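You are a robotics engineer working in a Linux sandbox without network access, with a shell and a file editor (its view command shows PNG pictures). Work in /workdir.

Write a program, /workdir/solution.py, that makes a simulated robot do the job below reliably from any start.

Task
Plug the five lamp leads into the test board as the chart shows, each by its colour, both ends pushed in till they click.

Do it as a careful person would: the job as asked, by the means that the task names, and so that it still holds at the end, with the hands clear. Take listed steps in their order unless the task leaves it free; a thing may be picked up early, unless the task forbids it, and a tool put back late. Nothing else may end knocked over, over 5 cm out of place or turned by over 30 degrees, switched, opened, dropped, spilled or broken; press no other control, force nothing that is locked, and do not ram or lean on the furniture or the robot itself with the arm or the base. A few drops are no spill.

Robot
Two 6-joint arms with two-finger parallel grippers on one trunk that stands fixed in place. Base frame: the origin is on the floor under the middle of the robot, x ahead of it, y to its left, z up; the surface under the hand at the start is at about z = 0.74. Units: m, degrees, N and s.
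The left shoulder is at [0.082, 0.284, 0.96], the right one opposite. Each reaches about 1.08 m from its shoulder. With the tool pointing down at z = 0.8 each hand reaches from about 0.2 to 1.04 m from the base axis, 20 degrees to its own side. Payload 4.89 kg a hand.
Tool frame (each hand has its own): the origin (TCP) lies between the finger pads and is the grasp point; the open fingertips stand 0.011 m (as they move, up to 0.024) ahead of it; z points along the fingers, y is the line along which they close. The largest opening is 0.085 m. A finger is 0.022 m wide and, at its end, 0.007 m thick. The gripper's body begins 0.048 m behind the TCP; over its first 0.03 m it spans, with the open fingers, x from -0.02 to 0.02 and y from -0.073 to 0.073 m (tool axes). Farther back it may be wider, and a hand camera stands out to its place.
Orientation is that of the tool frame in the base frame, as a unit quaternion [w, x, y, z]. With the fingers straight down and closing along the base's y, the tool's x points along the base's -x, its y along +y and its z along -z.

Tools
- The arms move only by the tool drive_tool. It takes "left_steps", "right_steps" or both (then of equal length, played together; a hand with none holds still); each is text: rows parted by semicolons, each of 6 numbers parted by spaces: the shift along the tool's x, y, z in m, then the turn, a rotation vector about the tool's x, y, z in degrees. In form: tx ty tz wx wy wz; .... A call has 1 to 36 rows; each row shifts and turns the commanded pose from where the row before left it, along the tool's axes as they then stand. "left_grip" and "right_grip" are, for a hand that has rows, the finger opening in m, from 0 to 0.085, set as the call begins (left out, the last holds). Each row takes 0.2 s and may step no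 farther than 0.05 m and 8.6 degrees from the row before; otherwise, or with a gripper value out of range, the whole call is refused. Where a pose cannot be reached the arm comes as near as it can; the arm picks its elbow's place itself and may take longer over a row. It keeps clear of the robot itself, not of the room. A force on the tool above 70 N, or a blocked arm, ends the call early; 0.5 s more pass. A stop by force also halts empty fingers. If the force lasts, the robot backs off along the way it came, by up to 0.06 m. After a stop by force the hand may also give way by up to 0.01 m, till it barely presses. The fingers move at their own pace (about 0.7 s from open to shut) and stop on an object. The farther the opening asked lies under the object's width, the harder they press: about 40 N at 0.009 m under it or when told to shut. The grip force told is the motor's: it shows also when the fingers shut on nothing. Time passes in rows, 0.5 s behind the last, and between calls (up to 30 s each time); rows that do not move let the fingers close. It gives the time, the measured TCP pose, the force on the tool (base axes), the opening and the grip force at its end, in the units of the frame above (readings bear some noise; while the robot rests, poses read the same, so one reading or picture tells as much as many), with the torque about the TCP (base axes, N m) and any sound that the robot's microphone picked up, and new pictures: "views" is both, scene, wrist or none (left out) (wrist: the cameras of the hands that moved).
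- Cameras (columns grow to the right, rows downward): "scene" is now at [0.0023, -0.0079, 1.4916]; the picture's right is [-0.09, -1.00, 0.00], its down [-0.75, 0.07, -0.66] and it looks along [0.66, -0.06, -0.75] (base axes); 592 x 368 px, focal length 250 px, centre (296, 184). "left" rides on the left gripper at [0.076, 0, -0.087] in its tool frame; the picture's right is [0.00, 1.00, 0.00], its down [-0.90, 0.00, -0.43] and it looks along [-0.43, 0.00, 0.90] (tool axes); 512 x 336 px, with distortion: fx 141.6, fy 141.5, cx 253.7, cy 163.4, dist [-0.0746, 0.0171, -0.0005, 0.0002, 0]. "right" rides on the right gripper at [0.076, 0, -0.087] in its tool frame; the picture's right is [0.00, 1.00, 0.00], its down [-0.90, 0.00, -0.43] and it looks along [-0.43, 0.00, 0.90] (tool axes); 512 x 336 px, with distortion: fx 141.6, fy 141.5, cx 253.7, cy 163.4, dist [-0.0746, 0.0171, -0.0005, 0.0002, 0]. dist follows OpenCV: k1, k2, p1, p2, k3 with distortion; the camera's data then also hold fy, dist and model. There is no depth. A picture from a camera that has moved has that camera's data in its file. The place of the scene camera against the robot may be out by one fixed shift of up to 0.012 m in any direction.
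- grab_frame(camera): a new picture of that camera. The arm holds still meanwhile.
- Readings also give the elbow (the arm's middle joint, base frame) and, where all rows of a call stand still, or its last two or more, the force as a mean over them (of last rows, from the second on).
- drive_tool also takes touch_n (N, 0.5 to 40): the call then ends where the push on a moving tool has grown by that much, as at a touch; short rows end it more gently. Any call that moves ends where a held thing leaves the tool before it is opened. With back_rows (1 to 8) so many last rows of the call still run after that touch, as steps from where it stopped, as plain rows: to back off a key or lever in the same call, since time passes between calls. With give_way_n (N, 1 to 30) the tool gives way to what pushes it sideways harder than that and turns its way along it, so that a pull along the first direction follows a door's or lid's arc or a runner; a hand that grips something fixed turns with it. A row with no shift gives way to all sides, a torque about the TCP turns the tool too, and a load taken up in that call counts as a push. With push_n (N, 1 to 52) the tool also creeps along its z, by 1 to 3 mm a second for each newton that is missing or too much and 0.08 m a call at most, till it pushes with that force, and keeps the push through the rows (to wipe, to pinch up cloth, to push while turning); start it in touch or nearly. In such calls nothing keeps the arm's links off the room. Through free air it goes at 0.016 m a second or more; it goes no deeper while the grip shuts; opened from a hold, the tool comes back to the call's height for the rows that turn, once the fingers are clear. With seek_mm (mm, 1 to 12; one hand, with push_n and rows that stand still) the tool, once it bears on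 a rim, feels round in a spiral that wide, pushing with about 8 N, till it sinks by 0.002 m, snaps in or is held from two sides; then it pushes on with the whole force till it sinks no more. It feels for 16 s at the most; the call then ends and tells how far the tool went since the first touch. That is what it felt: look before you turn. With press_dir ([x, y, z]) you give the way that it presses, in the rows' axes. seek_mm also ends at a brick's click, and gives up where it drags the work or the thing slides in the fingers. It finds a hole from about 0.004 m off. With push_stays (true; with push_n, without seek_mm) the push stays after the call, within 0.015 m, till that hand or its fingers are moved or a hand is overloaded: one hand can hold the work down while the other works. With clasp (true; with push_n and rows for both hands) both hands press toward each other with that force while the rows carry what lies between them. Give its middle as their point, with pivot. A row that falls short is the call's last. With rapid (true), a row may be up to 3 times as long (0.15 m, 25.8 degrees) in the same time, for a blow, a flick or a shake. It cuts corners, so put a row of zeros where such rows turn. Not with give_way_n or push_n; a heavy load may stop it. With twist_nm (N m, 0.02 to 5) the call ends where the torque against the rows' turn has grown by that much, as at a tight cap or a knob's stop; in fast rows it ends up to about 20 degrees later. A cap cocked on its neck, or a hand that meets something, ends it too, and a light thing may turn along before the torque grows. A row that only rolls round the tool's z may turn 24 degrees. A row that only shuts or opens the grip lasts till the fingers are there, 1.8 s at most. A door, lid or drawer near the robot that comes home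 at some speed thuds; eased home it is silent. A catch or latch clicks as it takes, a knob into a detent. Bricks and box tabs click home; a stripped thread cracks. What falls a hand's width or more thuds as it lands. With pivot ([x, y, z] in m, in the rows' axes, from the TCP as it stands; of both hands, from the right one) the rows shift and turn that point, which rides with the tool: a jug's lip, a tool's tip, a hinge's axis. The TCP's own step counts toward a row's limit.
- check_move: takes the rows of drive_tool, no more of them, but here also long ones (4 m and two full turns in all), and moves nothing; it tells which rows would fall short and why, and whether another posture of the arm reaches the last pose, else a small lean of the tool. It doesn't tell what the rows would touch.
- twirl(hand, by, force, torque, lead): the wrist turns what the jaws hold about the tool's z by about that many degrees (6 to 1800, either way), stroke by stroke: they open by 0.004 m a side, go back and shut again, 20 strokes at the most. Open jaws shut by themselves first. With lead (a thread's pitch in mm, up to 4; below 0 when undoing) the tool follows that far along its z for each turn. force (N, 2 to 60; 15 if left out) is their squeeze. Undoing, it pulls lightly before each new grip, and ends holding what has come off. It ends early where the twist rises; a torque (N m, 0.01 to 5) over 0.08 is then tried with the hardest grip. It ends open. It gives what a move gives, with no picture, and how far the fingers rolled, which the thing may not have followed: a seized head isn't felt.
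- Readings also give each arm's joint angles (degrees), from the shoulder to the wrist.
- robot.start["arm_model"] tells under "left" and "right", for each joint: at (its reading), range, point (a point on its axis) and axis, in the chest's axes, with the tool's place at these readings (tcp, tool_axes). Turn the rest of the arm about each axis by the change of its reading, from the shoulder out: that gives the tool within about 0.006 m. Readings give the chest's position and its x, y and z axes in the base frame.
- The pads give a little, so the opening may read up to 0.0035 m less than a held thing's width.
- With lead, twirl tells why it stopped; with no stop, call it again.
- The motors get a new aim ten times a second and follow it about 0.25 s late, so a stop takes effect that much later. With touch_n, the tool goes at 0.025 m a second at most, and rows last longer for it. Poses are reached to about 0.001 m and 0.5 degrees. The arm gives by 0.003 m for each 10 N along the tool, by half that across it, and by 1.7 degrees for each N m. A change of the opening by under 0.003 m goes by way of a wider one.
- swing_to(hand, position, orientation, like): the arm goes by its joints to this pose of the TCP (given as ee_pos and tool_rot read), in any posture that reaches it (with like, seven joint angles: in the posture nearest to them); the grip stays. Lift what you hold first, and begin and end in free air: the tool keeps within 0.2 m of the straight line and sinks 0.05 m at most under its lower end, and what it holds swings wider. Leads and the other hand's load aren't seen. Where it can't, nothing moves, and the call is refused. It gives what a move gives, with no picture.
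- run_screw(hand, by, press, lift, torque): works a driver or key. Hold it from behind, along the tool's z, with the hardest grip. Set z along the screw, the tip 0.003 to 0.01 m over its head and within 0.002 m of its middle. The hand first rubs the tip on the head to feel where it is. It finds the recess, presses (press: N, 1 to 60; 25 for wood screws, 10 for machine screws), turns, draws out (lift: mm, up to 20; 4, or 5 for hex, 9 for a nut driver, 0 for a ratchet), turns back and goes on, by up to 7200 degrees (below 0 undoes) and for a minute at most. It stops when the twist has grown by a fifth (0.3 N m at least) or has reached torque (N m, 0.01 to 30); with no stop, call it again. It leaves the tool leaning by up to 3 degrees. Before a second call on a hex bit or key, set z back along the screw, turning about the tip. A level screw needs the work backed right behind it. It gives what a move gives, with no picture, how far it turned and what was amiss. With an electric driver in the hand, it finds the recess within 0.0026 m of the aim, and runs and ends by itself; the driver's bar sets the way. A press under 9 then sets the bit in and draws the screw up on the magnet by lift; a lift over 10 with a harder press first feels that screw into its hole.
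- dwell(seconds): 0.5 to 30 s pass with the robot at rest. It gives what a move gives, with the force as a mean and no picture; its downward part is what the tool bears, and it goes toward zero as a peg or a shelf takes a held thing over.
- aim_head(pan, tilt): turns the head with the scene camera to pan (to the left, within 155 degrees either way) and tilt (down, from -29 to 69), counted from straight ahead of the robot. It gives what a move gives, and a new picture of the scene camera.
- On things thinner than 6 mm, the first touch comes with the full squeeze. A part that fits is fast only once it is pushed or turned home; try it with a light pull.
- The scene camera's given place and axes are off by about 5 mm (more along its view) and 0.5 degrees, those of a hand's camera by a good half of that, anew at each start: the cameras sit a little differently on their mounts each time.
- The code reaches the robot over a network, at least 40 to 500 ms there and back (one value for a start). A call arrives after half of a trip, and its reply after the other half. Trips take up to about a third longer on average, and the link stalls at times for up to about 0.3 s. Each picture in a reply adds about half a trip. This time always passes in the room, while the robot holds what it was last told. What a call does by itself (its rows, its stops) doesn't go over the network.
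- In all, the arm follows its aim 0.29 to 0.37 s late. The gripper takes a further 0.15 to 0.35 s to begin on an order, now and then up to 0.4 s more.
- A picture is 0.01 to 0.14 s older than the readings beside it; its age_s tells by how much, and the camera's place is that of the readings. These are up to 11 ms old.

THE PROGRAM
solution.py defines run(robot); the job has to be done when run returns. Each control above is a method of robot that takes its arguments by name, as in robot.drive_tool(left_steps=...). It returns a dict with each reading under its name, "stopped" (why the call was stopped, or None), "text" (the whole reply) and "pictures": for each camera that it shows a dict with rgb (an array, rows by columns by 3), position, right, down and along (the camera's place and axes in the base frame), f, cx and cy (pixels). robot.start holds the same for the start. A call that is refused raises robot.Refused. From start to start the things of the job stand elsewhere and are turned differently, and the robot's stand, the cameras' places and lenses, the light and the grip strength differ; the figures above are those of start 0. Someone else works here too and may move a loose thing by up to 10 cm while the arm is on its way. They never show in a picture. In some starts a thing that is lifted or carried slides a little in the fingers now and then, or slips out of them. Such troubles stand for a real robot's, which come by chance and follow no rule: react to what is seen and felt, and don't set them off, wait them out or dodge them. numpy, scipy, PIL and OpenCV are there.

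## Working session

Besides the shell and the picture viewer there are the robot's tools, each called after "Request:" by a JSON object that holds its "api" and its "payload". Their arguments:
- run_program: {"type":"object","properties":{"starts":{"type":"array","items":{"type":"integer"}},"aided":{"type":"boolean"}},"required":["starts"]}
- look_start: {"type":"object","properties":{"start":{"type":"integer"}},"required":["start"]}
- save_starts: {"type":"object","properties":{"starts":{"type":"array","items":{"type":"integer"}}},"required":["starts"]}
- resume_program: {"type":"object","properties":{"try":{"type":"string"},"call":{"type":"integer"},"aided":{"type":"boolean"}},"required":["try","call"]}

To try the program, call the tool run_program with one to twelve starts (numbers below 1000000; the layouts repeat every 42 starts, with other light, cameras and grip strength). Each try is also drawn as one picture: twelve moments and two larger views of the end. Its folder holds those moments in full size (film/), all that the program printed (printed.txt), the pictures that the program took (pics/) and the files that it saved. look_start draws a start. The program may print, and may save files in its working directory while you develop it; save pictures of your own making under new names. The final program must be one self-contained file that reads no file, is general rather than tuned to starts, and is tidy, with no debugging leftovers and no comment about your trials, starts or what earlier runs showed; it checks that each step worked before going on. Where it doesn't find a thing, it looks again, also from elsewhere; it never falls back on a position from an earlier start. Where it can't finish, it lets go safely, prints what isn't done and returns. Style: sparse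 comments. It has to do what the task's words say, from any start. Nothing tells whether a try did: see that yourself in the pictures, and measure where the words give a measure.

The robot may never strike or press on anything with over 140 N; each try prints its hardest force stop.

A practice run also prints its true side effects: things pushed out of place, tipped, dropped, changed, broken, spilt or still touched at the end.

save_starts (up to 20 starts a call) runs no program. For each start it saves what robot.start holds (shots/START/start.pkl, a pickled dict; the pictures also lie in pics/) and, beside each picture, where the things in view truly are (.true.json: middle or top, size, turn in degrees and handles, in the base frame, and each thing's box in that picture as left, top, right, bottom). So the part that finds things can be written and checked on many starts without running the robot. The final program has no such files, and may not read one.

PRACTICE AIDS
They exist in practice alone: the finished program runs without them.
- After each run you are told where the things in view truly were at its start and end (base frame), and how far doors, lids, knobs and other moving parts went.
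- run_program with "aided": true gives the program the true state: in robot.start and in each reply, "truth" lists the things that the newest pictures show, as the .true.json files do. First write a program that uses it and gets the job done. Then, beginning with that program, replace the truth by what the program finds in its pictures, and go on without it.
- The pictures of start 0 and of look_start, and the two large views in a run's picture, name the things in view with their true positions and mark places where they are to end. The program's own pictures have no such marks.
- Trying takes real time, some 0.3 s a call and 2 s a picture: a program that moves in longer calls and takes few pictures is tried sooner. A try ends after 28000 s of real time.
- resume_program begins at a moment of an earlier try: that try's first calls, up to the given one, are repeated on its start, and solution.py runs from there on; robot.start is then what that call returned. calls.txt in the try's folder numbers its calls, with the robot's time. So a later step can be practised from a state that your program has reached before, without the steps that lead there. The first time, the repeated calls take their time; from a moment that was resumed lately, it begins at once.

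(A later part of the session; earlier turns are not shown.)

```bash
cd /workdir/dev; cat parts/p3_plugs.py parts/p4_arm.py
```

```text
# ---------------------------------------------------------------- plugs
# A plug's frame: origin in the middle of its body, z toward its nose, y across its wider side.

PLUG_HALF = {"holder": np.array([0.0095, 0.0095, 0.012]), "flat": np.array([0.0075, 0.011, 0.012])}
NOSE = {"holder": 0.012, "flat": 0.010}
BOOT = 0.021
HUE = {"red": 2.0, "yellow": 47.0, "green": 158.0, "blue": 220.0}
PAINT, WHITE, METAL, RUBBER, WIRE = range(5)
CUE_WEIGHTS = np.array([0.245, 0.122, 0.082, 0.163, 0.49, 0.245])
CUE_NEEDED = {"holder": np.array([0.7, 0, 0, 0.4, 0, 0]), "flat": np.array([0.4, 0, 0, 0.5, 0, 0])}
CUE_CHANCE = np.array([0.1, 0.1, 0.1, 0.5, 0.0, 0.9])


class Shape:
    """Sample points on the faces and edges of a plug."""

    def __init__(self, kind, nose):
        self.half, self.faces, self.edges = PLUG_HALF[kind] * [0.95, 0.95, 0.99], [], []
        ring = lambda radius, n: radius * heading(np.arange(n) * 360 / n)
        oblong = lambda x, y: np.array([[x, y, 0], [-x, y, 0], [-x, -y, 0], [x, -y, 0]])
        if kind == "holder":
            self.add(ring(0.0101, 10), -0.012, 0.012, PAINT, 4, ends=(True, True))
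            if nose:
                self.add(ring(0.0068, 8), 0.012, 0.023, METAL, 2, rims=(False, True), strength=0.6)
        else:
            body = oblong(*PLUG_HALF[kind][:2])
            self.add(body, -0.012, -0.0095, WHITE, 1, ends=(True, False))
            self.add(body, -0.0095, -0.0055, PAINT, 1, rims=(False, False))
            self.add(body, -0.0055, 0.012, WHITE, 3, ends=(False, True))
            if nose:
                self.add(oblong(0.003, 0.0073), 0.012, 0.022, METAL, 2, rims=(False, True), strength=0.7)
        self.add(ring(0.003, 6), -BOOT, -0.012, RUBBER, 2, taper=1.5, rims=(False, False))
        self.add(ring(0.0012, 4), -0.034, -BOOT - 0.002, WIRE, 3, rims=(False, False), strength=0.0)
        self.faces = [np.array(column) for column in zip(*self.faces)]
        self.edges = [np.array(column) for column in zip(*self.edges)]

    def add(self, outline, z0, z1, stuff, count, taper=1.0, ends=(False, False), rims=(True, True), strength=1.0):
        at = lambda q, t: q * (1 + (taper - 1) * t) + UP * (z0 + t * (z1 - z0))
        following = np.roll(outline, -1, 0)
        normals = unit(np.cross(following - outline, UP))
        for k, (a, b, normal) in enumerate(zip(outline, following, normals)):
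            width = norm(b - a)
            across = (np.arange(int(width / 0.007) + 1) + 0.5) / (int(width / 0.007) + 1)
            for t in (np.arange(count) + 0.5) / count:
                self.faces += [(at(a + s * (b - a), t), normal, width * (z1 - z0) / count / len(across), stuff) for s in across]
                if strength:
                    weight = strength * (z1 - z0) / count
                    self.edges.append((at(a, t), UP, normal, normals[k - 1], len(outline) == 4, weight, stuff))
            for t, s in itertools.product((0, 1), across):
                q, cap = a + s * (b - a), UP * (2 * t - 1)
                if rims[t]:
                    real = ends[t] or stuff == METAL
                    crease = stuff == WHITE or stuff == METAL and len(outline) == 4 or stuff == PAINT and t == 1
                    weight = strength * width / len(across)
                    self.edges.append((at(q, t), unit(b - a), normal, cap if real else normal, crease, weight, stuff))
                if ends[t]:
                    self.faces.append((at(0.8 * q, t), cap, 0.25 * width * norm(q) / len(across), stuff))

    def hidden(self, points, eye):
        """For each place of the eye, which of the points lie behind the plug's body."""
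        out, ends = np.zeros((len(eye), len(points)), bool), np.abs(points[:, 2]) > 0.0121
        first, last = 0.0, 1.0
        for half, q, e in zip(self.half, points[ends].T, eye.T):
            way = 1 / (e[:, None] - q + 1e-9)
            a, b = (-half - q) * way, (half - q) * way
            first, last = np.maximum(first, np.minimum(a, b)), np.minimum(last, np.maximum(a, b))
        out[:, ends] = first < last
        return out


SHAPES = {(kind, nose): Shape(kind, nose) for kind in PLUG_HALF for nose in (False, True)}


class Clues:
    """What each pixel of a view suggests: a lead's colour, black, white, an edge."""

    def __init__(self, view):
        self.view, rgb = view, view.rgb + 1
        grey = rgb.mean(2)
        plain = (np.ptp(rgb, axis=2) < 0.2 * grey) & (grey > np.percentile(grey[view.free > 0], 40))
        rgb = rgb / np.median(rgb[plain] / grey[plain, None], 0).astype(np.float32)
        hue, saturation, value = cv2.split(cv2.cvtColor(rgb, cv2.COLOR_RGB2HSV))
        ground = np.where(view.free > 0, grey, np.median(grey[plain]))[::4, ::4]
        ground = cv2.resize(cv2.blur(ndi.percentile_filter(ground, 60, 15), (5, 5)), grey.shape[::-1]) + 5
        strong = np.clip((saturation - 0.12) / 0.35, 0, 1) * np.clip((value * saturation - 6) / 12, 0, 1)
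        self.paint = {colour: strong * np.exp(-(wrap(hue - h) / (13 if colour == "yellow" else 20)) ** 2)
                      for colour, h in HUE.items()}
        self.tone = rgb / ground[..., None]
        self.dark = self.paint["black"] = np.clip((0.75 - value / ground) / 0.3, 0, 1) * (1 - strong)
        self.white = np.clip((grey / ground - 0.9) / 0.3, -1, 1) * (1 - strong) - strong
        self.layers = {colour: np.dstack([paint, self.white, self.dark, view.free]).astype(np.float32)
                       for colour, paint in self.paint.items()}
        soft = cv2.GaussianBlur(np.sqrt(rgb), (0, 0), 0.6)
        gx, gy = (cv2.Scharr(soft, cv2.CV_32F, *d, scale=1 / 32) for d in ((1, 0), (0, 1)))
        xx, yy, xy = (gx * gx).mean(2), (gy * gy).mean(2), (gx * gy).mean(2)
        power = xx + yy + 1e-6
        scale = np.sqrt(power * (cv2.dilate(power, np.ones((3, 3))) + 0.0004 * ground))
        self.edge = np.dstack([(xx - yy) / scale, 2 * xy / scale, view.free]).astype(np.float32)

    def cues(self, key, p, R, nose=True):
        """For each pose, how well the picture agrees with each feature of the plug, and how much of that is in view."""
        shape, view, layers = SHAPES[key[1], nose], self.view, self.layers[key[0]]
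        eye = ((view.pose.p - p)[:, None] @ R)[:, 0]
        turned = R.transpose(0, 2, 1)
        pixels = lambda points: view.project(points @ turned + p[:, None]).astype(np.float32)
        read = lambda image, uv: cv2.remap(image, uv, None, cv2.INTER_LINEAR, borderValue=0).transpose(2, 0, 1)
        found = []

        def note(values, weights, full):
            total = weights.sum(1)
            found.append(((values * weights).sum(1) / (total + 1e-12), np.minimum(total / (full + 1e-12), 1)))

        points, normals, areas, stuff = shape.faces
        paint, white, dark, free = read(layers, pixels(points))
        shown = np.clip(unit(eye) @ normals.T - 0.15, 0, 1) * areas * ~shape.hidden(points, eye)
        w = shown * (free > 0.9)
        note(paint, w * (stuff == PAINT), 0.6 * (shown * (stuff == PAINT)).sum(1))
        note(dark, w * (stuff == RUBBER), 1.5e-5)
        note(paint, w * (stuff == WIRE), 8e-6)
        if key[1] == "flat":
            note((1 + white) / 2, w * (stuff == WHITE), 0.6 * (shown * (stuff == WHITE)).sum(1))
        else:
            note(1 - np.maximum(paint, white), w * (stuff == METAL), 4e-5)

        points, tangents, one, other, crease, lengths, stuff = shape.edges
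        uv = pixels(points)
        along = pixels(points + 0.001 * tangents) - uv
        tx, ty = unit(along).transpose(2, 0, 1)
        a, b, free = read(self.edge, uv)
        one, other = (eye @ n.T > (n * points).sum(1) for n in (one, other))
        shown = norm(along) * lengths * ~shape.hidden(points, eye) * ((one ^ other) | (one & other & crease))
        w = shown * (free > 0.9)
        note(a * (ty * ty - tx * tx) - b * 2 * tx * ty, w, 0.6 * shown.sum(1))
        outward = np.stack([-ty, tx], -1)
        outward *= np.sign(((uv - pixels(points * UP * 0.9)) * outward).sum(-1))[..., None]
        around = read(layers, uv + 2.5 * outward.astype(np.float32))
        note(1 - around[0], w * (one ^ other) * (stuff != METAL), 0.3 * shown.sum(1))
        return np.array(found).transpose(1, 2, 0)

    def score(self, key, p, R):
        values, seen = self.cues(key, p, R)
        lacking = np.maximum(CUE_NEEDED[key[1]] - values, 0)
        return (seen * (CUE_WEIGHTS * (values - CUE_CHANCE) - 0.5 * lacking)).sum(1)

    def likeness(self, key, p, R, nose=True):
        """A score for a plug in the hand or in its socket, where shade and the light board spoil some cues."""
        values, seen = self.cues(key, p, R, nose)
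        return (seen * (values - CUE_CHANCE)) @ (CUE_WEIGHTS * [1, 1, 1, 0, 1, 0])


def plug_poses(x):
    """Rows of place, azimuth, dip and roll as places and axes."""
    return x[:, :3], Rotation.from_euler("ZYZ", np.c_[x[:, 3], x[:, 4] + 90, x[:, 5] + 180], degrees=True).as_matrix()


def plug_row(pose):
    way, dip, roll = Rotation.from_matrix(pose.R).as_euler("ZYZ", degrees=True)
    return np.r_[pose.p, way, dip - 90, roll - 180]


def plug_corners(kind):
    nose = (0.005, 0.005) if kind == "holder" else (0.003, 0.007)
    body = 0.0095 * heading(np.arange(0, 360, 45))[:, :2] if kind == "holder" else grid((-0.0075, 0.0075), (-0.011, 0.011))
    tip = grid((-nose[0], nose[0]), (-nose[1], nose[1]), [0.012 + NOSE[kind]])
    return np.r_[[(*q, z) for q in body for z in (-0.012, 0.012)], tip]


def plug_seeds(clues, key, room, centre, reach, lifts=(0.0,), anywhere=True):
    """Rows for plug_poses at the spots within reach of the centre that have the lead's colour or the plug's white."""
    view, rows = clues.view, []
    blur = 0.004 * view.f[0] / max(norm(centre - view.pose.p), 0.12)
    cues = [(clues.paint[key[0]], 0.0075 * (key[1] == "flat"))] + [(clues.white, 0.0)] * (key[1] == "flat")
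    for (cue, ahead), lift in itertools.product(cues, lifts):
        strength = cv2.GaussianBlur(cue * view.free, (0, 0), blur) - cv2.GaussianBlur(cue * view.free, (0, 0), 4 * blur)
        v, u = np.nonzero((strength > 0.06) & (view.free > 0))
        if not len(u):
            continue
        pixels = np.c_[u, v][np.argsort(-strength[v, u])]
        spots, high = (view.hits(pixels, z + lift + 0.013) for z in (room.table, room.table + BOARD_HEIGHT))
        on_board = (np.abs(room.board.local(high)[:, :2]) < BOARD_HALF).all(1)
        spots[on_board] = high[on_board]
        printed = (key[0] == "black" or cue is clues.white) * on_board * (board_print(*room.board.local(high).T[:2]) > 0)
        beside = box_distance(room.board.local(spots)[:, :2], BOARD_HALF) > 0.006
        likely = ~printed if anywhere else room.ground.on_table(spots) & beside
        in_open = room.distance(spots[None] + 0.02 * UP, plugs=False)[0] > -0.01
        spots = spots[(norm(level(spots - centre)) < reach) & likely & in_open]
        spots = spots[np.sort(np.unique(np.round(spots[:, :2] / 0.007), axis=0, return_index=True)[1])[:120]]
        for way, (dip, roll) in itertools.product(range(0, 360, 24), ((0, 0), (30, 0) if key[1] == "holder" else (0, 90))):
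            p = spots + ahead * heading(way) - UP * (0.0055 if dip == roll == 0 else 0.0)
            rows.append(np.c_[p, np.tile([way, dip, roll], (len(p), 1))])
    return np.concatenate([np.zeros((0, 6))] + rows)


def fit_plug(clues, key, room, seeds, rounds=14):
    """The plug's pose that suits all the views best, and the score of each view."""
    if not len(seeds):
        return None, np.zeros(len(clues))
    corners = plug_corners(key[1])

    def score(x):
        p, R = plug_poses(x)
        seen = np.mean([c.score(key, p, R) for c in clues], 0)
        points = corners @ R.transpose(0, 2, 1) + p[:, None]
        off_board = box_distance(room.board.local(points) + UP * BOARD_HEIGHT, (*BOARD_HALF, BOARD_HEIGHT))
        air = np.minimum(points[..., 2] - room.table, off_board).min(1)
        sunk, afloat = np.maximum(-air - 0.0005, 0), np.tanh(np.maximum(air - 0.0005, 0) / 0.006)
        askew = np.tanh(np.abs(x[:, 4]) / 8) + np.tanh(np.abs((x[:, 5] + 45) % 90 - 45) / 8) * (key[1] == "flat")
        return seen - 30 * sunk - 0.06 * afloat - 0.025 * askew - 3 * np.maximum(air, 0) * (len(clues) == 1)

    x, _ = climb(score, seeds, np.array([0.004, 0.004, 0.003, 12, 10, 12 * (key[1] == "flat")]), rounds)
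    p, R = plug_poses(x[None])
    return Pose(p[0], R[0]), np.array([c.score(key, p, R)[0] for c in clues])


def stray_cables(clues, key, pose, room):
    """Points of the cables on the table round a plug, followed on to where only some of the views show them."""
    steps = np.arange(-0.04, 0.0401, 0.002)
    points = plane(Pose([*pose.p[:2], room.table + 0.002], np.eye(3)), steps, steps)
    shown, found = [], np.zeros(points.shape[:2], bool)
    for view in (c.view for c in clues):
        sights = points + np.multiply.outer(np.arange(0, 0.04, 0.002), unit(view.pose.p - points))
        past_plug = box_distance(pose.local(sights), (*PLUG_HALF[key[1]][:2], 0.024)).min(0) > 0.001
        shown.append(past_plug & (view.sample(view.free, points) > 0.9))
    shown = np.array(shown)
    for colour in COLOURS:
        seen = np.array([c.view.sample(c.paint[colour], points) for c in clues]) > (0.8 if colour == "black" else 0.5)
        sure, likely = (seen & shown).all(0), (seen | ~shown).all(0) & shown.any(0)
        found |= sure if colour == key[0] else ndi.binary_propagation(sure, np.ones((3, 3)), likely)
    return points[found]


def follow_cable(clues, colour, plug, length):
    """A cable's course from the boot of a plug, millimetre by millimetre, and how plainly the view shows it (0 to 1)."""
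    view, step, bends = clues.view, 0.006, np.array([-26, -14, -6, 0, 6, 14, 26])
    paint, seen = clues.paint[colour], cv2.erode(view.free, np.ones((7, 7)), borderValue=0)
    neck, boot = view.hits(view.project(plug @ [[0, 0, -0.012], [0, 0, -BOOT]]), plug.p[2] - 0.004)
    courses, ways, scores = boot[None, None], azimuth(boot - neck)[None], np.zeros(1)
    for i in range(round(length / step)):
        parent, bend = np.repeat(np.arange(len(ways)), len(bends)), np.tile(bends, len(ways))
        ways = ways[parent] + bend
        ends, across = courses[parent, -1] + step * heading(ways), 0.007 * heading(ways + 90)
        probes = np.array([(ends + courses[parent, -1]) / 2, ends, ends + across, ends - across])
        middle, end, left, right = view.sample(paint, probes)
        line = (middle + end) / 2 - 0.8 * np.maximum(left, right) * (i * step < CABLE)
        scores = scores[parent] + np.where(view.sample(seen, ends[None])[0] > 0.5, line, 0.45) - 0.0007 * bend ** 2
        order = np.argsort(-scores)
        cells = np.round(np.c_[ends[:, :2] / 0.001, ways / 6])[order]
        keep = order[np.sort(np.unique(cells, axis=0, return_index=True)[1])[:300]]
        courses, ways, scores = np.concatenate([courses[parent[keep]], ends[keep, None]], 1), ways[keep], scores[keep]
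    course = np.concatenate([np.linspace(a, b, 6, endpoint=False) for a, b in zip(courses[0], courses[0, 1:])])
< truncated lines 251-273 >
... 0.0081, 0.002), np.arange(-0.009, 0.011, 0.002))
    top = plug.p + 0.0075 * UP + top @ [unit(np.cross(UP, plug.R[:, 2])), plug.R[:, 2]]
    around = (course[::4, None] + grid(*[np.arange(-0.018, 0.0181, 0.002)] * 2, [0])).reshape(-1, 3)
    around = around[read(view.free, around) > 0.9]
    tones, samples = {None: np.ones(3)}, read(clues.tone, around)
    for other in COLOURS:
        paint = read(clues.paint[other], around)
        if (paint > 0.6).sum() > 10:
            tones[other] = np.median(samples[paint > 0.9 * np.percentile(paint[paint > 0.6], 70)], 0)
    seen = np.array(list(tones))[norm(read(clues.tone, course)[:, None] - list(tones.values())).argmin(1)]
    seen[read(view.free, course) < 0.9] = colour
    counts = {}
    for other in COLOURS:
        near = other not in room.wires or norm(room.wires[other][:, None] - course).min() < 0.15
        if near and other != colour and not {(other, "flat"), (other, "holder")} <= room.seated:
            hidden = (seen == other) & (read(clues.paint[other], course) > 0.3)
            there = (hidden[4:235] if other == "black" else hidden).sum()
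            if (other, "flat") in room.plugs:
                there += ((norm(level(course - room.plugs[other, "flat"].p)) < 0.025) & (read(clues.white, course) > 0.3)).sum()
            counts[other] = there + (read(clues.paint[other] * view.free, top) > 0.5).sum() / 2
    TRACE("on top", colour, counts, (seen == colour).mean(), read(view.free, course).mean())
    return max((other for other in counts if counts[other] >= 2), key=counts.get, default=None)
# ---------------------------------------------------------------- the room and the arms

class Setback(Exception):
    """A step that did not work out; looking again and choosing anew may mend it."""


class Room:
    """What the arms have to keep clear of."""

    def __init__(self):
        self.board = self.chart = self.ground = None
        self.table = TABLE_Z
        self.plugs = {}
        self.seated = set()
        self.wires = {}
        self.sounds = collections.Counter()

    def boxes(self, skip=(), plugs=True):
        """Pose, half size and margin of each obstacle."""
        out = [(Pose([0.04, 0, 0.4], np.eye(3)), (0.14, 0.55, 0.40), 0.02),
               (Pose([-0.02, 0, 1.2], np.eye(3)), (0.09, 0.09, 0.4), 0.02)]
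        if self.board is not None:
            out.append((self.board.moved(-UP * BOARD_HEIGHT / 2), (*BOARD_HALF, BOARD_HEIGHT / 2), 0.001))
            out.append((self.board.moved(-UP * BOARD_HEIGHT), (0.012, BOARD_HALF[1] + 0.022, 0.006), 0.001))
            out.append((self.board @ Pose([0.58, 0, 0], np.eye(3)), (0.3, 1.0, 0.12), 0.0))
            out.append((self.board @ Pose([0.73, 0, 0], np.eye(3)), (0.3, 1.0, 1.0), 0.0))
        if self.chart is not None:
            out.append((self.chart @ Pose([CHART_SIZE[0] / 2, 0, -0.05], np.eye(3)), (*CHART_SIZE / 2, 0.05), 0.008))
        return out + [(pose.moved(-0.003 * pose.R[:, 2]), PLUG_HALF[key[1]] + [0, 0, 0.003], 0.001)
                      for key, pose in self.plugs.items() if plugs and key not in skip]

    def distance(self, points, skip=(), reach=0.1, plugs=True):
        """How far each of several clusters of points is from the obstacles, point by point; true up to reach."""
        out = points[..., 2] - self.table
        middle = points.mean(1)
        size = norm(points - middle[:, None]).max(1, initial=0)
        for pose, half, margin in self.boxes(skip, plugs):
            near = box_distance(pose.local(middle), half) < size + reach
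            out[near] = np.minimum(out[near], box_distance(pose.local(points[near]), half) - margin)
        return out

    def wire_points(self, skip=()):
        return np.concatenate([np.zeros((0, 3))] + [w for colour, w in self.wires.items() if colour not in skip])


def hand_points(gap):
    """Points on the hand's outside, each with the margin that it needs."""
    points, margins = [], []
    for k, (low, high) in enumerate(hand_boxes(gap)):
        finger = 4 <= k < 8
        counts = np.ceil((high - low) / (0.011 if finger else 0.019)).astype(int) + 1
        index = grid(*map(np.arange, counts))
        index = index[((index == 0) | (index == counts - 1)).any(1)]
        points.append(low + index / (counts - 1) * (high - low))
        margins.append(np.full(len(index), 0.0 if finger else 0.003))
    return np.concatenate(points), np.concatenate(margins)


def stack(poses):
    return np.array([pose.p for pose in poses]), np.array([pose.R for pose in poses])


def subdivide(start, poses, step, spin):
    out = []
    for pose in poses:
        distance, angle = start.gap(pose)
        n = max(1, int(np.ceil(distance / step)), int(np.ceil(angle / spin)))
        out += [start.toward(pose, (i + 1) / n) for i in range(n)]
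        start = pose
    return out


def row_text(step):
    return " ".join(f"{v:.6f}" for v in (*step.p, *np.degrees(log_rot(step.R))))


LOOK_TURNS = np.array([turn(UP, yaw) @ turn(heading(way), tilt) @ DOWN for yaw in range(-150, 151, 30)
                       for way, tilt in [(0, 0)] + [(w, t) for t in (15, 30, 45) for w in range(0, 360, 45)]])
SIGHT = turn(Y, 10 - CAMERA_TILT) @ UP


class Arm:
    def __init__(self, robot, name, room, readings):
        self.robot, self.name, self.room, self.readings = robot, name, room, readings
        self.kinematics = Kinematics(robot.start["arm_model"][name], np.array(robot.start["chest position"]), SIDE[name])
        self.aim = self.pose
        self.mount = self.pose.inv() @ camera_pose(robot.start["pictures"][name])
        self.home = Pose([0.42, 0.66 * SIDE[name], TABLE_Z + 0.36], DOWN)
        self.other = None

    def read(self, what):
        return self.readings[f"{self.name}_{what}"]

    @property
    def pose(self):
        w, x, y, z = self.read("tool_rot")
        return Pose(self.read("ee_pos"), Rotation.from_quat([x, y, z, w]).as_matrix())

    @property
    def gap(self):
        return self.read("finger_gap")

    @property
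    def joints(self):
        return np.array(self.read("joint angles"))[[0, 1, 3, 4, 5, 6]]

    def check(self, p, R, gap, skip=()):
        """For many poses: the joint angles, their distance from the limits, and the clearance from the room."""
        joints, room, centres, radii = self.kinematics.solve(p, R)
        clear = np.full(len(p), -1.0)
        ok = np.flatnonzero(room > 0)
        clear[ok] = (self.room.distance(centres[ok], skip) - radii - 0.008).min(1)
        _, _, others, sizes = self.kinematics_of_other()
        apart = norm(centres[ok][:, :, None] - others) - radii[:, None] - sizes - 0.04
        clear[ok] = np.minimum(clear[ok], apart.min((1, 2)))
        ok = np.flatnonzero(clear > -0.02)
        points, margins = hand_points(gap)
        points = points @ R[ok].transpose(0, 2, 1) + p[ok][:, None]
        clear[ok] = np.minimum(clear[ok], (self.room.distance(points, skip, 0.03) - margins).min(1))
        return joints, room, clear

    def kinematics_of_other(self):
        pose = self.other.pose
        joints, room, centres, radii = self.other.kinematics.solve(pose.p, pose.R)
        return joints, room, np.r_[centres, [pose @ [0, 0, -0.06]]], np.r_[radii, 0.1]

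    def wire_distance(self, p, R, gap, wires):
        """For many poses, how far each of the wire points is from the hand."""
        local = (wires - p[:, None]) @ R
        out = np.minimum(box_distance(local - [0, 0, -0.2], (0.03, 0.03, 0.1)) - 0.01, 1.0)
        near = norm(local - [0, 0, -0.05]) < 0.16
        for low, high in hand_boxes(gap):
            out[near] = np.minimum(out[near], box_distance(local[near] - (low + high) / 2, (high - low) / 2))
        return out

    def passable(self, start, poses, gap, margin=0.0, skip=(), wires=None):
        """Whether the straight ways through the poses can be followed; the margin is eased at both ends."""
        p, R = stack([start] + subdivide(start, poses, 0.015, 8))
        joints, room, clear = self.check(p, R, gap, skip)
        if room[1:].min() < min(2, room[0] - 0.5) or np.abs(np.diff(joints, axis=0)).max() > 35:
            return False
        gone, left = norm(p - p[0]), norm(p - p[-1])
        needed = lambda d, wanted: np.minimum(wanted, np.minimum(d[0] - 0.0005 + 0.15 * gone, max(d[-1], 0) - 0.0005 + 0.15 * left))
        if (clear < needed(clear, margin)).any():
            return False
        if wires is not None and len(wires):
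            apart = self.wire_distance(p, R, gap, wires).min(1)
            return not (apart < needed(apart, 0.02) - 0.004).any()
        return True

    def climbs(self, pose, z):
        """Ways from a pose up to the height z: straight, drawing back, or righting the hand."""
        if pose.p[2] > z - 0.01:
            return [[]]
        lift = lambda p, R: Pose([*p[:2], max(z, p[2])], R)
        along, tilt = pose.R[:, 2], np.degrees(np.arccos(np.clip(-pose.R[2, 2], -1, 1)))
        upright = turn(np.cross(along, -UP), tilt) @ pose.R
        back = pose.moved(-0.06 * along)
        return [[lift(pose.p, pose.R)], [back, lift(back.p, pose.R)], [lift(pose.p, upright)], [back, lift(back.p, upright)],
                [lift(pose.p - 0.1 * unit(level(pose.p - self.kinematics.base)), upright)]]

    def route(self, goal, gap, start=None, skip=(), floor=0.0):
        """Poses that lead to the goal through free air, crossing no lower than floor, or None."""
        start = start or self.aim
        heights = [floor] + [z for z in self.room.table + np.array([0.12, 0.2, 0.3, 0.38]) if z > floor + 0.02]
        for wires in (self.room.wire_points(), None):
            free = lambda a, poses: not poses or self.passable(a, poses, gap, 0.015, skip, wires)
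            for z in heights if wires is not None else heights[::-1]:
                ups, downs = ([[pose] + way for way in self.climbs(pose, z) if free(pose, way)][:2] for pose in (start, goal))
                for up, down in itertools.product(ups, downs):
                    for across in ([down[-1]], self.kinematics.sweep(up[-1], down[-1])):
                        if free(up[-1], across):
                            return up[1:] + across + down[-2::-1]
        return None

    def call(self, **options):
        try:
            reply = self.robot.drive_tool(**options)
        except self.robot.Refused as refusal:
            raise Setback(f"a move of the {self.name} arm was refused: {refusal}") from refusal
        self.readings.update(reply)
        self.room.sounds.update(sound for sound in ("snap", "pop") if sound in (reply.get("heard") or ""))
        return reply

    def drive(self, poses, grip=None, step=0.04, spin=8.0, rest=1, **options):
        """Goes straight through the poses and returns the last reply."""
        path = subdivide(self.aim, poses, step, spin)
        path += [path[-1] if path else self.aim] * rest
        if grip is not None:
            options[self.name + "_grip"] = float(np.clip(grip, 0.0, 0.085))
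        second_tries = 2
        while path:
            part, path = path[:36], path[36:]
            options[self.name + "_steps"] = "; ".join(row_text(a.inv() @ b) for a, b in zip([self.aim] + part, part))
            reply = self.call(**options)
            self.aim = part[-1]
            distance, angle = self.aim.gap(self.pose)
            if reply["stopped"] or distance > 0.012 or angle > 4:
                self.aim = self.pose
                if reply["stopped"] or distance > 0.04 or angle > 12 or not second_tries:
                    return dict(reply, stopped=reply["stopped"] or "fell short")
                path = subdivide(self.aim, part[-1:], step, spin) + part[-1:] + path
                second_tries -= 1
        return reply

    def push(self, seek):
        """Feels for the hole below and pushes down into it."""
        down = [float(v) for v in self.aim.R.T @ -UP]
        reply = self.call(**{self.name + "_steps": "0 0 0 0 0 0; 0 0 0 0 0 0"}, press_dir=down, push_n=20, seek_mm=seek)
        TRACE("push", reply.get("heard"), self.pose.p, self.read("force"), reply["stopped"])
        self.aim = self.pose

    def go(self, poses, **options):
        stopped = self.drive(poses, **options)["stopped"]
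        if stopped:
            raise Setback(f"the {self.name} arm was stopped: {stopped}")

    def approach(self, goal, offset, **options):
        """Goes to the goal by way of a nearby stop, where the arm's miss is measured and then allowed for."""
        self.go([goal.moved(offset)], step=0.015, rest=2, **options)
        miss = self.aim.p - self.pose.p
        self.go([goal.moved(miss * (norm(miss) > 0.0012))], step=0.006, rest=2, **options)

    def travel(self, goal, grip=None, **options):
        way = self.route(goal, max(self.gap, grip or 0), **options)
        if way is None:
            raise Setback(f"no free way for the {self.name} arm")
        self.go(way, grip=grip, rest=2)

    def look(self):
        return View(self.robot.grab_frame(camera=self.name)["pictures"][self.name], self.pose @ self.mount, self.pose, self.gap)

    def viewpoints(self, target, distance):
        """Reachable poses with the target in the clear part of the picture: places, turns, lines of sight, joints."""
        sight = LOOK_TURNS @ SIGHT
        p = target - distance * sight - LOOK_TURNS @ CAMERA_AT
        joints, room, clear = self.check(p, LOOK_TURNS, 0.085)
        ok = (room > 6) & (clear > 0.015)
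        ok &= self.room.distance(target - np.linspace(0.015, distance, 16)[:, None] * sight[:, None], plugs=False).min(1) > 0.002
        wires = self.room.wire_points()
        if len(wires):
            ok[ok] = self.wire_distance(p[ok], LOOK_TURNS[ok], 0.085, wires).min(1) > 0.02
        return p[ok], LOOK_TURNS[ok], sight[ok], joints[ok]

    def look_at(self, target, distance, wanted, apart=(), wide=None):
        """A picture along about the wanted line, from another side than the views in apart, with wide running across it."""
        for more in (0.0, 0.04, 0.09):
            p, R, sight, joints = self.viewpoints(target, distance + more)
            angle = lambda line: np.degrees(np.arccos(np.clip(sight @ unit(line), -1, 1)))
            cost = angle(wanted) + 0.12 * np.abs(joints - self.joints).max(1) + 0.05 * np.abs(joints[:, 5])
            for view in apart:
                cost += 4 * np.maximum(38 - angle(target - view.pose.p), 0)
            if wide is not None:
                cost += 40 * norm(np.cross(R[..., 1], wide))
            for i in np.argsort(cost)[:4]:
                way = self.route(Pose(p[i], R[i]), 0.085) if cost[i] < 75 + 500 * more else None
                if way:
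                    self.go(way, grip=0.085, rest=2)
                    return self.look()
        return None

    @property
    def parked(self):
        return self.aim.gap(self.home)[0] < 0.01

    def park(self, grip=None):
        if not self.parked:
            self.travel(self.home, grip)
```

```bash
cd /workdir/dev; cat parts/p5_plan.py
```

```text
# ---------------------------------------------------------------- choosing grasps and ways

CABLE = 0.25
TRAIL = 0.215
FRONT_LANE = -0.115
# The fingertips stay this far over a lying plug's underside, so that they shut above any cable beside it.
OVER_CABLES = 0.0052
SLANTS = (30, 35, 40, 45, 50, 55)
STEEP_SLANTS = (45, 60, 75, 90, 105, 120, 135)


def partner(key):
    return key[0], "flat" if key[1] == "holder" else "holder"


def cheapest(options, count=None):
    return sorted(options, key=lambda option: option[0])[:count]


def cable_curve(a, b, floor):
    """Points along the cable between two plugs, were it to lie undisturbed."""
    t = np.linspace(0, 1, 26)[:, None]
    ends = [pose @ [0, 0, -BOOT] for pose in (a, b)]
    for pull in np.arange(0.02, 0.2, 0.005):
        c, d = (end - pull * pose.R[:, 2] for end, pose in zip(ends, (a, b)))
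        points = (1 - t) ** 3 * ends[0] + 3 * t * (1 - t) * ((1 - t) * c + t * d) + t ** 3 * ends[1]
        if norm(np.diff(points, axis=0)).sum() > CABLE:
            break
    points[:, 2] = np.maximum(points[:, 2], floor + 0.002)
    return points


def lying(p, way, floor, dip=0.0):
    """A plug just over the table at p, with its nose toward the given azimuth and dipped."""
    z = floor + 0.0125 + 0.016 * np.sin(np.radians(dip))
    return Pose([*p[:2], z], turn(UP, way) @ turn(Y, dip) @ frame(X, UP))


class Grasp:
    """A hold on a plug's sides, with the hand slanted back over the cable; poses are the tool's in the plug's frame."""

    def __init__(self, kind, roll, slant, camera, slop, play):
        across = roll // 90 % 2 if kind == "flat" else 0
        self.roll, self.slant, self.camera = roll, slant, camera
        self.width = 2 * PLUG_HALF[kind][1 - across]
        self.opening = self.width + 2 * play
        s, c = np.sin(np.radians(slant)), np.cos(np.radians(slant))
        tip = np.array([FINGER_HALF * abs(c) - PLUG_HALF[kind][across] + OVER_CABLES, 0, 0.0095 - FINGER_HALF * s])
        z = np.array([-s, 0, c])
        tool = Pose(tip - finger_reach(self.width) * z, frame(z, camera * np.array([c, 0, s])))
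        self.held = Pose(np.zeros(3), turn(UP, roll)) @ tool
        self.taken = Pose(np.zeros(3), turn(UP, slop)) @ self.held
        self.cost = 0.3 * abs(slop) + 1000 * (0.008 - play) + 4 * across + 7 * (camera < 0)

    def upright(self, p, z, way):
        """The hand pointing down over p, with the plug's nose toward the given azimuth."""
        return Pose([*p[:2], z], frame(-UP, self.camera * heading(way)))


def grasps(kind, slants):
    rolls, slops = ((0, 90, 180, 270), (0, -12, 12, -25, 25)) if kind == "flat" else ((0, 15, -15, *range(30, 331, 30)), (0,))
    return [Grasp(kind, *choice) for choice in itertools.product(rolls, slants, (1, -1), slops, (0.008, 0.004))]


GRASPS = {(kind, slants): grasps(kind, slants) for kind in PLUG_HALF for slants in (SLANTS, STEEP_SLANTS)}


def brushing(arm, p, R, gap, wires):
    """For each pose, about how many centimetres of cable the hand would push aside."""
    if not len(wires):
        return np.zeros(len(p))
    return np.clip((0.015 - arm.wire_distance(p, R, gap, wires)) / 0.02, 0, 1.5).sum(1)


def picks(arm, key, slants, strays):
    """The grasps by which the arm can take the plug where it is: (cost, grasp, joint angles)."""
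    room, out = arm.room, []
    plug, own = room.plugs[key], room.wires.get(key[0], np.zeros((0, 3)))
    wires = np.r_[room.wire_points([key[0]]), own[norm(own - plug.p) > 0.05]]
    wires = wires[wires[:, 2] > room.table + 0.012]
    usable = [g for g in GRASPS[key[1], slants] if plug.R[2] @ g.taken.R[:, 2] < -0.45]
    for opening in {g.opening for g in usable}:
        group = [g for g in usable if g.opening == opening]
        p, R = stack([plug @ g.taken for g in group])
        joints, space, clear = arm.check(p, R, opening, [key])
        ok = np.flatnonzero((space > 3) & (clear > -0.0003))
        if not len(ok):
            continue
        p, R = p[ok], R[ok]
        _, space_above, clear_above = arm.check(p + 0.045 * UP, R, opening, [key])
        jaws = box_distance((strays - p[:, None]) @ R - [0, 0, 0.005], (FINGER_HALF, opening / 2 + 0.008, 0.019))
        pinching = np.clip(1 - jaws.min(1, initial=1.0) / 0.003, 0, 1)
        cables = 1.5 * brushing(arm, p, R, opening, wires) + 30 * pinching
        cost, free = cables + 30 / space[ok] + 15 * np.abs(R[:, 2, 1]), (space_above > 3) & (clear_above > 0)
        out += [(c + group[i].cost, group[i], joints[i]) for c, i in zip(cost[free], ok[free])]
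    return cheapest(out)


def within_reach(arm, start, stops, end, pulls):
    """The stops leant outward and drawn in as far as the arm's reach needs, without needless rolls of the wrist."""
    kinematics, (p, R) = arm.kinematics, stack(stops)
    pull, tilt = grid(pulls, (0, 15, 30, 45)).T
    out = unit(level(p - kinematics.base))[:, None]
    leans = exp_rot((np.cross(out, UP) * np.radians(tilt)[:, None]).reshape(-1, 3)).reshape(len(p), -1, 3, 3)
    p, R = p[:, None] - pull[:, None] * out, leans @ R[:, None]
    ends, roll = kinematics.solve(*stack([start, end]))[0][:, 5], kinematics.solve(p, R)[0][..., 5]
    allowed = np.clip(ends.mean() + wrap(roll - ends.mean()), max(ends.min() - 100, -165), min(ends.max() + 100, 165))
    R = R @ turn(UP, (kinematics.side * (roll - allowed)).ravel()).reshape(R.shape)
    best = (np.minimum(kinematics.solve(p, R)[1], 8) - 0.02 * tilt - 15 * pull).argmax(1)
    return [Pose(p[i, k], R[i, k]) for i, k in enumerate(best)]


def carry_stops(arm, key, grasp, start, end, trail):
    """Poses that take the held plug from start to over end.

    With the other end plugged in, they keep within the cable's length of it. Otherwise they lift the whole lead,
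    set the other end down toward the azimuth trail and draw the cable out from there.
    """
    room, other = arm.room, arm.room.plugs[partner(key)].p
    wires, low = room.wire_points([key[0]]), room.table
    way = azimuth(start.p - other)

    def crest(*points):
        line = np.concatenate([np.linspace(a, b, 20) for a, b in zip(points, points[1:])])
        near = norm(level(wires[:, None] - line)).min(1) < 0.05
        over_board = box_distance(room.board.local(line)[:, :2], BOARD_HALF).min() < 0.04
        return wires[near, 2].max(initial=low + over_board * BOARD_HEIGHT)

    if partner(key) in room.seated:
        swing = wrap(azimuth(end.p - other) - way)
        beyond = wrap(azimuth(grasp.camera * end.R[:, 0]) - way - swing)
        arc = [(other + r * heading(way + s * swing), way + s * (swing + beyond)) for s, r in ((0, 0.12), (0.5, 0.09), (1, 0.105))]
        z = np.clip(crest(*(p for p, _ in arc), end.p, other) + 0.085, low + 0.17, low + 0.24)
        stops, pulls = [grasp.upright(p, z, nose) for p, nose in arc], (0.0, 0.03)
    else:
        dip = np.cos(np.radians(grasp.slant))
        aside, drop = 0.05 + 0.03 * dip, 0.295 - 0.04 * dip
        standing = (end @ grasp.held.inv()).R[2, 2] < -0.95
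        landing = end.p + (TRAIL + 0.035 if standing else 0.31) * heading(trail)
        lane = [room.board @ [FRONT_LANE, np.clip(room.board.local(p)[1], -0.21, 0.21), 0] for p in (other, landing)]
        lane = lane if crest(other, *lane, landing) < crest(other, landing) - 0.03 else []
        z, over = crest(other, *lane, landing) + drop + 0.02, landing - aside * heading(trail)
        stops = [grasp.upright(other + 0.12 * heading(way), low + drop, way), grasp.upright(other + aside * heading(way), z, way),
                 *(grasp.upright(p, z, trail + 180) for p in (*lane, over)), grasp.upright(over, low + drop - 0.04, trail + 180),
                 grasp.upright(end.p + 0.03 * heading(trail), max(end.p[2], crest(end.p, over) - 0.03) + 0.06, trail + 180)]
        pulls = (0.0, 0.04, 0.08, 0.12, 0.16)
    return [start.moved(0.045 * UP), *within_reach(arm, start, stops, end, pulls), end.moved(0.04 * UP)]


def trails(room, key, socket):
    """Ways for the loose end to trail from a socket onto open table: (cost, azimuth)."""
    ways = np.arange(-180.0, 180.0, 10.0)
    spread = socket + TRAIL * heading(ways[:, None] + [-20, -10, 0, 10, 20])
    local = room.board.local(spread)[..., :2]
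    cramped = np.clip(1 - box_distance(local, BOARD_HALF) / 0.06, 0, 2) + np.clip((local[..., 0] - 0.04) / 0.05, 0, 3)
    cost = (25 * room.ground.clutter(spread) + 15 * cramped) @ np.array([0.1, 0.25, 0.3, 0.25, 0.1])
    wires = room.wire_points([key[0]])
    wires = wires[wires[:, 2] > room.board.p[2]]
    if len(wires):
        lines = socket + np.linspace(0.02, 0.2, 10)[:, None] * heading(ways)[:, None]
        cost += 20 * np.clip(1 - norm(level(lines[:, :, None] - wires)).min((1, 2)) / 0.035, 0, 1)
    return list(zip(cost, ways))


def seatings(arm, key, grasp, socket, before=None):
    """The ways in which the arm, coming from the joint angles before, can seat the plug held so: (cost, the plug's pose)."""
    room = arm.room
    seats = [Pose(socket, room.board.R @ turn(UP, yaw) @ DOWN) for yaw in range(0, 360, 15 if key[1] == "holder" else 180)]
    p, R = stack([seat @ grasp.held for seat in seats])
    joints, space, clear = arm.check(p, R, grasp.width + 0.012, [key])
    _, space_back, clear_back = arm.check(p - 0.05 * R[..., 2], R, grasp.width + 0.012, [key])
    space = np.minimum(space, space_back)
    cables = brushing(arm, p, R, grasp.width, room.wire_points([key[0]]))
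    cost = 2 * cables + 30 / np.maximum(space, 1) + 0.4 * abs(grasp.slant - 35)
    before = joints if before is None else before[None]
    if partner(key) in room.seated:
        other, lean = room.plugs[partner(key)].p, azimuth(-R[..., 2])
        span = azimuth(socket - other)
        swing, beyond = wrap(span - azimuth(room.plugs[key].p - other)), wrap(lean - span)
        wound = 360 * np.round((SIDE[arm.name] * (joints - before)[:, 5] - swing - beyond) / 360)
        cost += 0.03 * np.abs(beyond - swing + wound) + 0.4 * np.maximum(np.abs(beyond) - 105, 0) + 0.03 * np.abs(wound)
    cost += 0.02 * np.abs(joints - before).max(1)
    return [(cost[i], seats[i]) for i in np.flatnonzero((space > 3) & (clear > 0) & (clear_back > 0))]


def resting_places(room, key):
    """Places on open table from which the plug will be easy to take: (cost, p, the nose's azimuth)."""
    plug = room.plugs[key]
    if partner(key) in room.seated:
        other = room.plugs[partner(key)].p
        swings = [(cost, way, abs(wrap(way - azimuth(plug.p - other)))) for cost, way in trails(room, key, other)]
        return [(cost + 0.03 * swing + 5 * (swing < 15), other + TRAIL * heading(way), way) for cost, way, swing in swings]
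    out = []
    for u, v, yaw in grid((-0.14, -0.1, -0.06), np.arange(-0.48, 0.49, 0.04), (-20, 0, 20)):
        line = room.board @ ([u, v, 0] + np.linspace(0, 0.3, 7)[:, None] * heading(yaw))
        beside = box_distance(room.board.local(line)[:, :2], BOARD_HALF).min()
        if beside > 0.07:
            way = azimuth(line[-1] - line[0])
            p, way = (line[0], way + 180) if key[1] == "flat" else (line[-1], way)
            clutter = room.ground.clutter(line) @ [0.35, 0.15, 0.1, 0.1, 0.1, 0.1, 0.1]
            out.append((25 * clutter + 8 * norm(level(p - plug.p)) + 0.1 / beside, p, way))
    return out


class Plan:
    def __init__(self, arm, key, grasp, end, trail, legs, seat=None):
        self.arm, self.key, self.grasp, self.end, self.trail, self.legs, self.seat = arm, key, grasp, end, trail, legs, seat


def first_workable(key, options, start=None):
    """The cheapest of the options (cost, arm, grasp, end, trail, seat) for which there is a way."""
    blocked = 0
    for _, arm, grasp, end, trail, seat in cheapest(options, 600):
        stops = carry_stops(arm, key, grasp, start or arm.room.plugs[key] @ grasp.taken, end, trail)
        if arm.kinematics.solve(*stack(stops))[1].min() > 2:
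            legs = [arm.kinematics.sweep(a, b, straight=True) for a, b in zip(stops, stops[1:])]
            if arm.passable(stops[0], sum(legs, []), grasp.width, 0.008, [key, partner(key)]):
                return Plan(arm, key, grasp, end, trail, legs, seat)
            blocked += 1
        if blocked > 80:
            break
    return None


def plan_seating(arms, key, socket, strays, toll):
    room, options = arms[0].room, []
    ways = [(0.0, None)] if partner(key) in room.seated else sorted(trails(room, key, socket))[:11]
    for arm in arms:
        known = set()
        for cost, grasp, joints in picks(arm, key, SLANTS, strays):
            like = grasp.roll, grasp.slant, grasp.camera
            if like not in known and len(known) < 24:
                known.add(like)
                options += [(cost + more + extra + toll(arm, grasp), arm, grasp, seat @ grasp.held, way, seat)
                            for more, seat in cheapest(seatings(arm, key, grasp, socket, joints), 4) for extra, way in ways]
    return first_workable(key, options)


def layings(arm, key, grasp, cost):
    """Options for laying the plug held so down on open table."""
    room = arm.room
    held = Pose(np.zeros(3), turn(UP, -grasp.roll)) @ grasp.held
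    places = [(more + 0.05 * dip, lying(p, way, room.table, dip) @ held, way + 180)
              for more, p, way in cheapest(resting_places(room, key), 8) for dip in (0, 25, 50) if dip <= max(90 - grasp.slant, 0)]
    _, space, clear = arm.check(*stack([end for _, end, _ in places]), grasp.opening, [key, partner(key)])
    return [(cost + more, arm, grasp, end, trail, None) for (more, end, trail), ok in zip(places, (space > 3) & (clear > 0)) if ok]


def plan_moving(arms, key, strays, toll):
    options = []
    for arm in arms:
        ranked = cheapest((cost + 0.1 * abs(grasp.slant - 75) + toll(arm, grasp), grasp)
                          for cost, grasp, _ in picks(arm, key, STEEP_SLANTS, strays))
        for cost, grasp in {(g.slant, g.camera): (c, g) for c, g in ranked[::-1]}.values():
            options += cheapest(layings(arm, key, grasp, cost), 5)
    return first_workable(key, options)


def plan_pressing(arms, key, socket, toll):
    """A hold on a plug that already stands in its socket."""
    options = []
    for arm, slant, camera in itertools.product(arms, (35, 45), (1, -1)):
        grasp = Grasp(key[1], 0, slant, camera, 0, 0.006)
        options += [(cost + grasp.cost + toll(arm, grasp), Plan(arm, key, grasp, seat @ grasp.held, None, [], seat))
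                    for cost, seat in seatings(arm, key, grasp, socket)]
    return min(options, key=lambda option: option[0], default=(0, None))[1]
```

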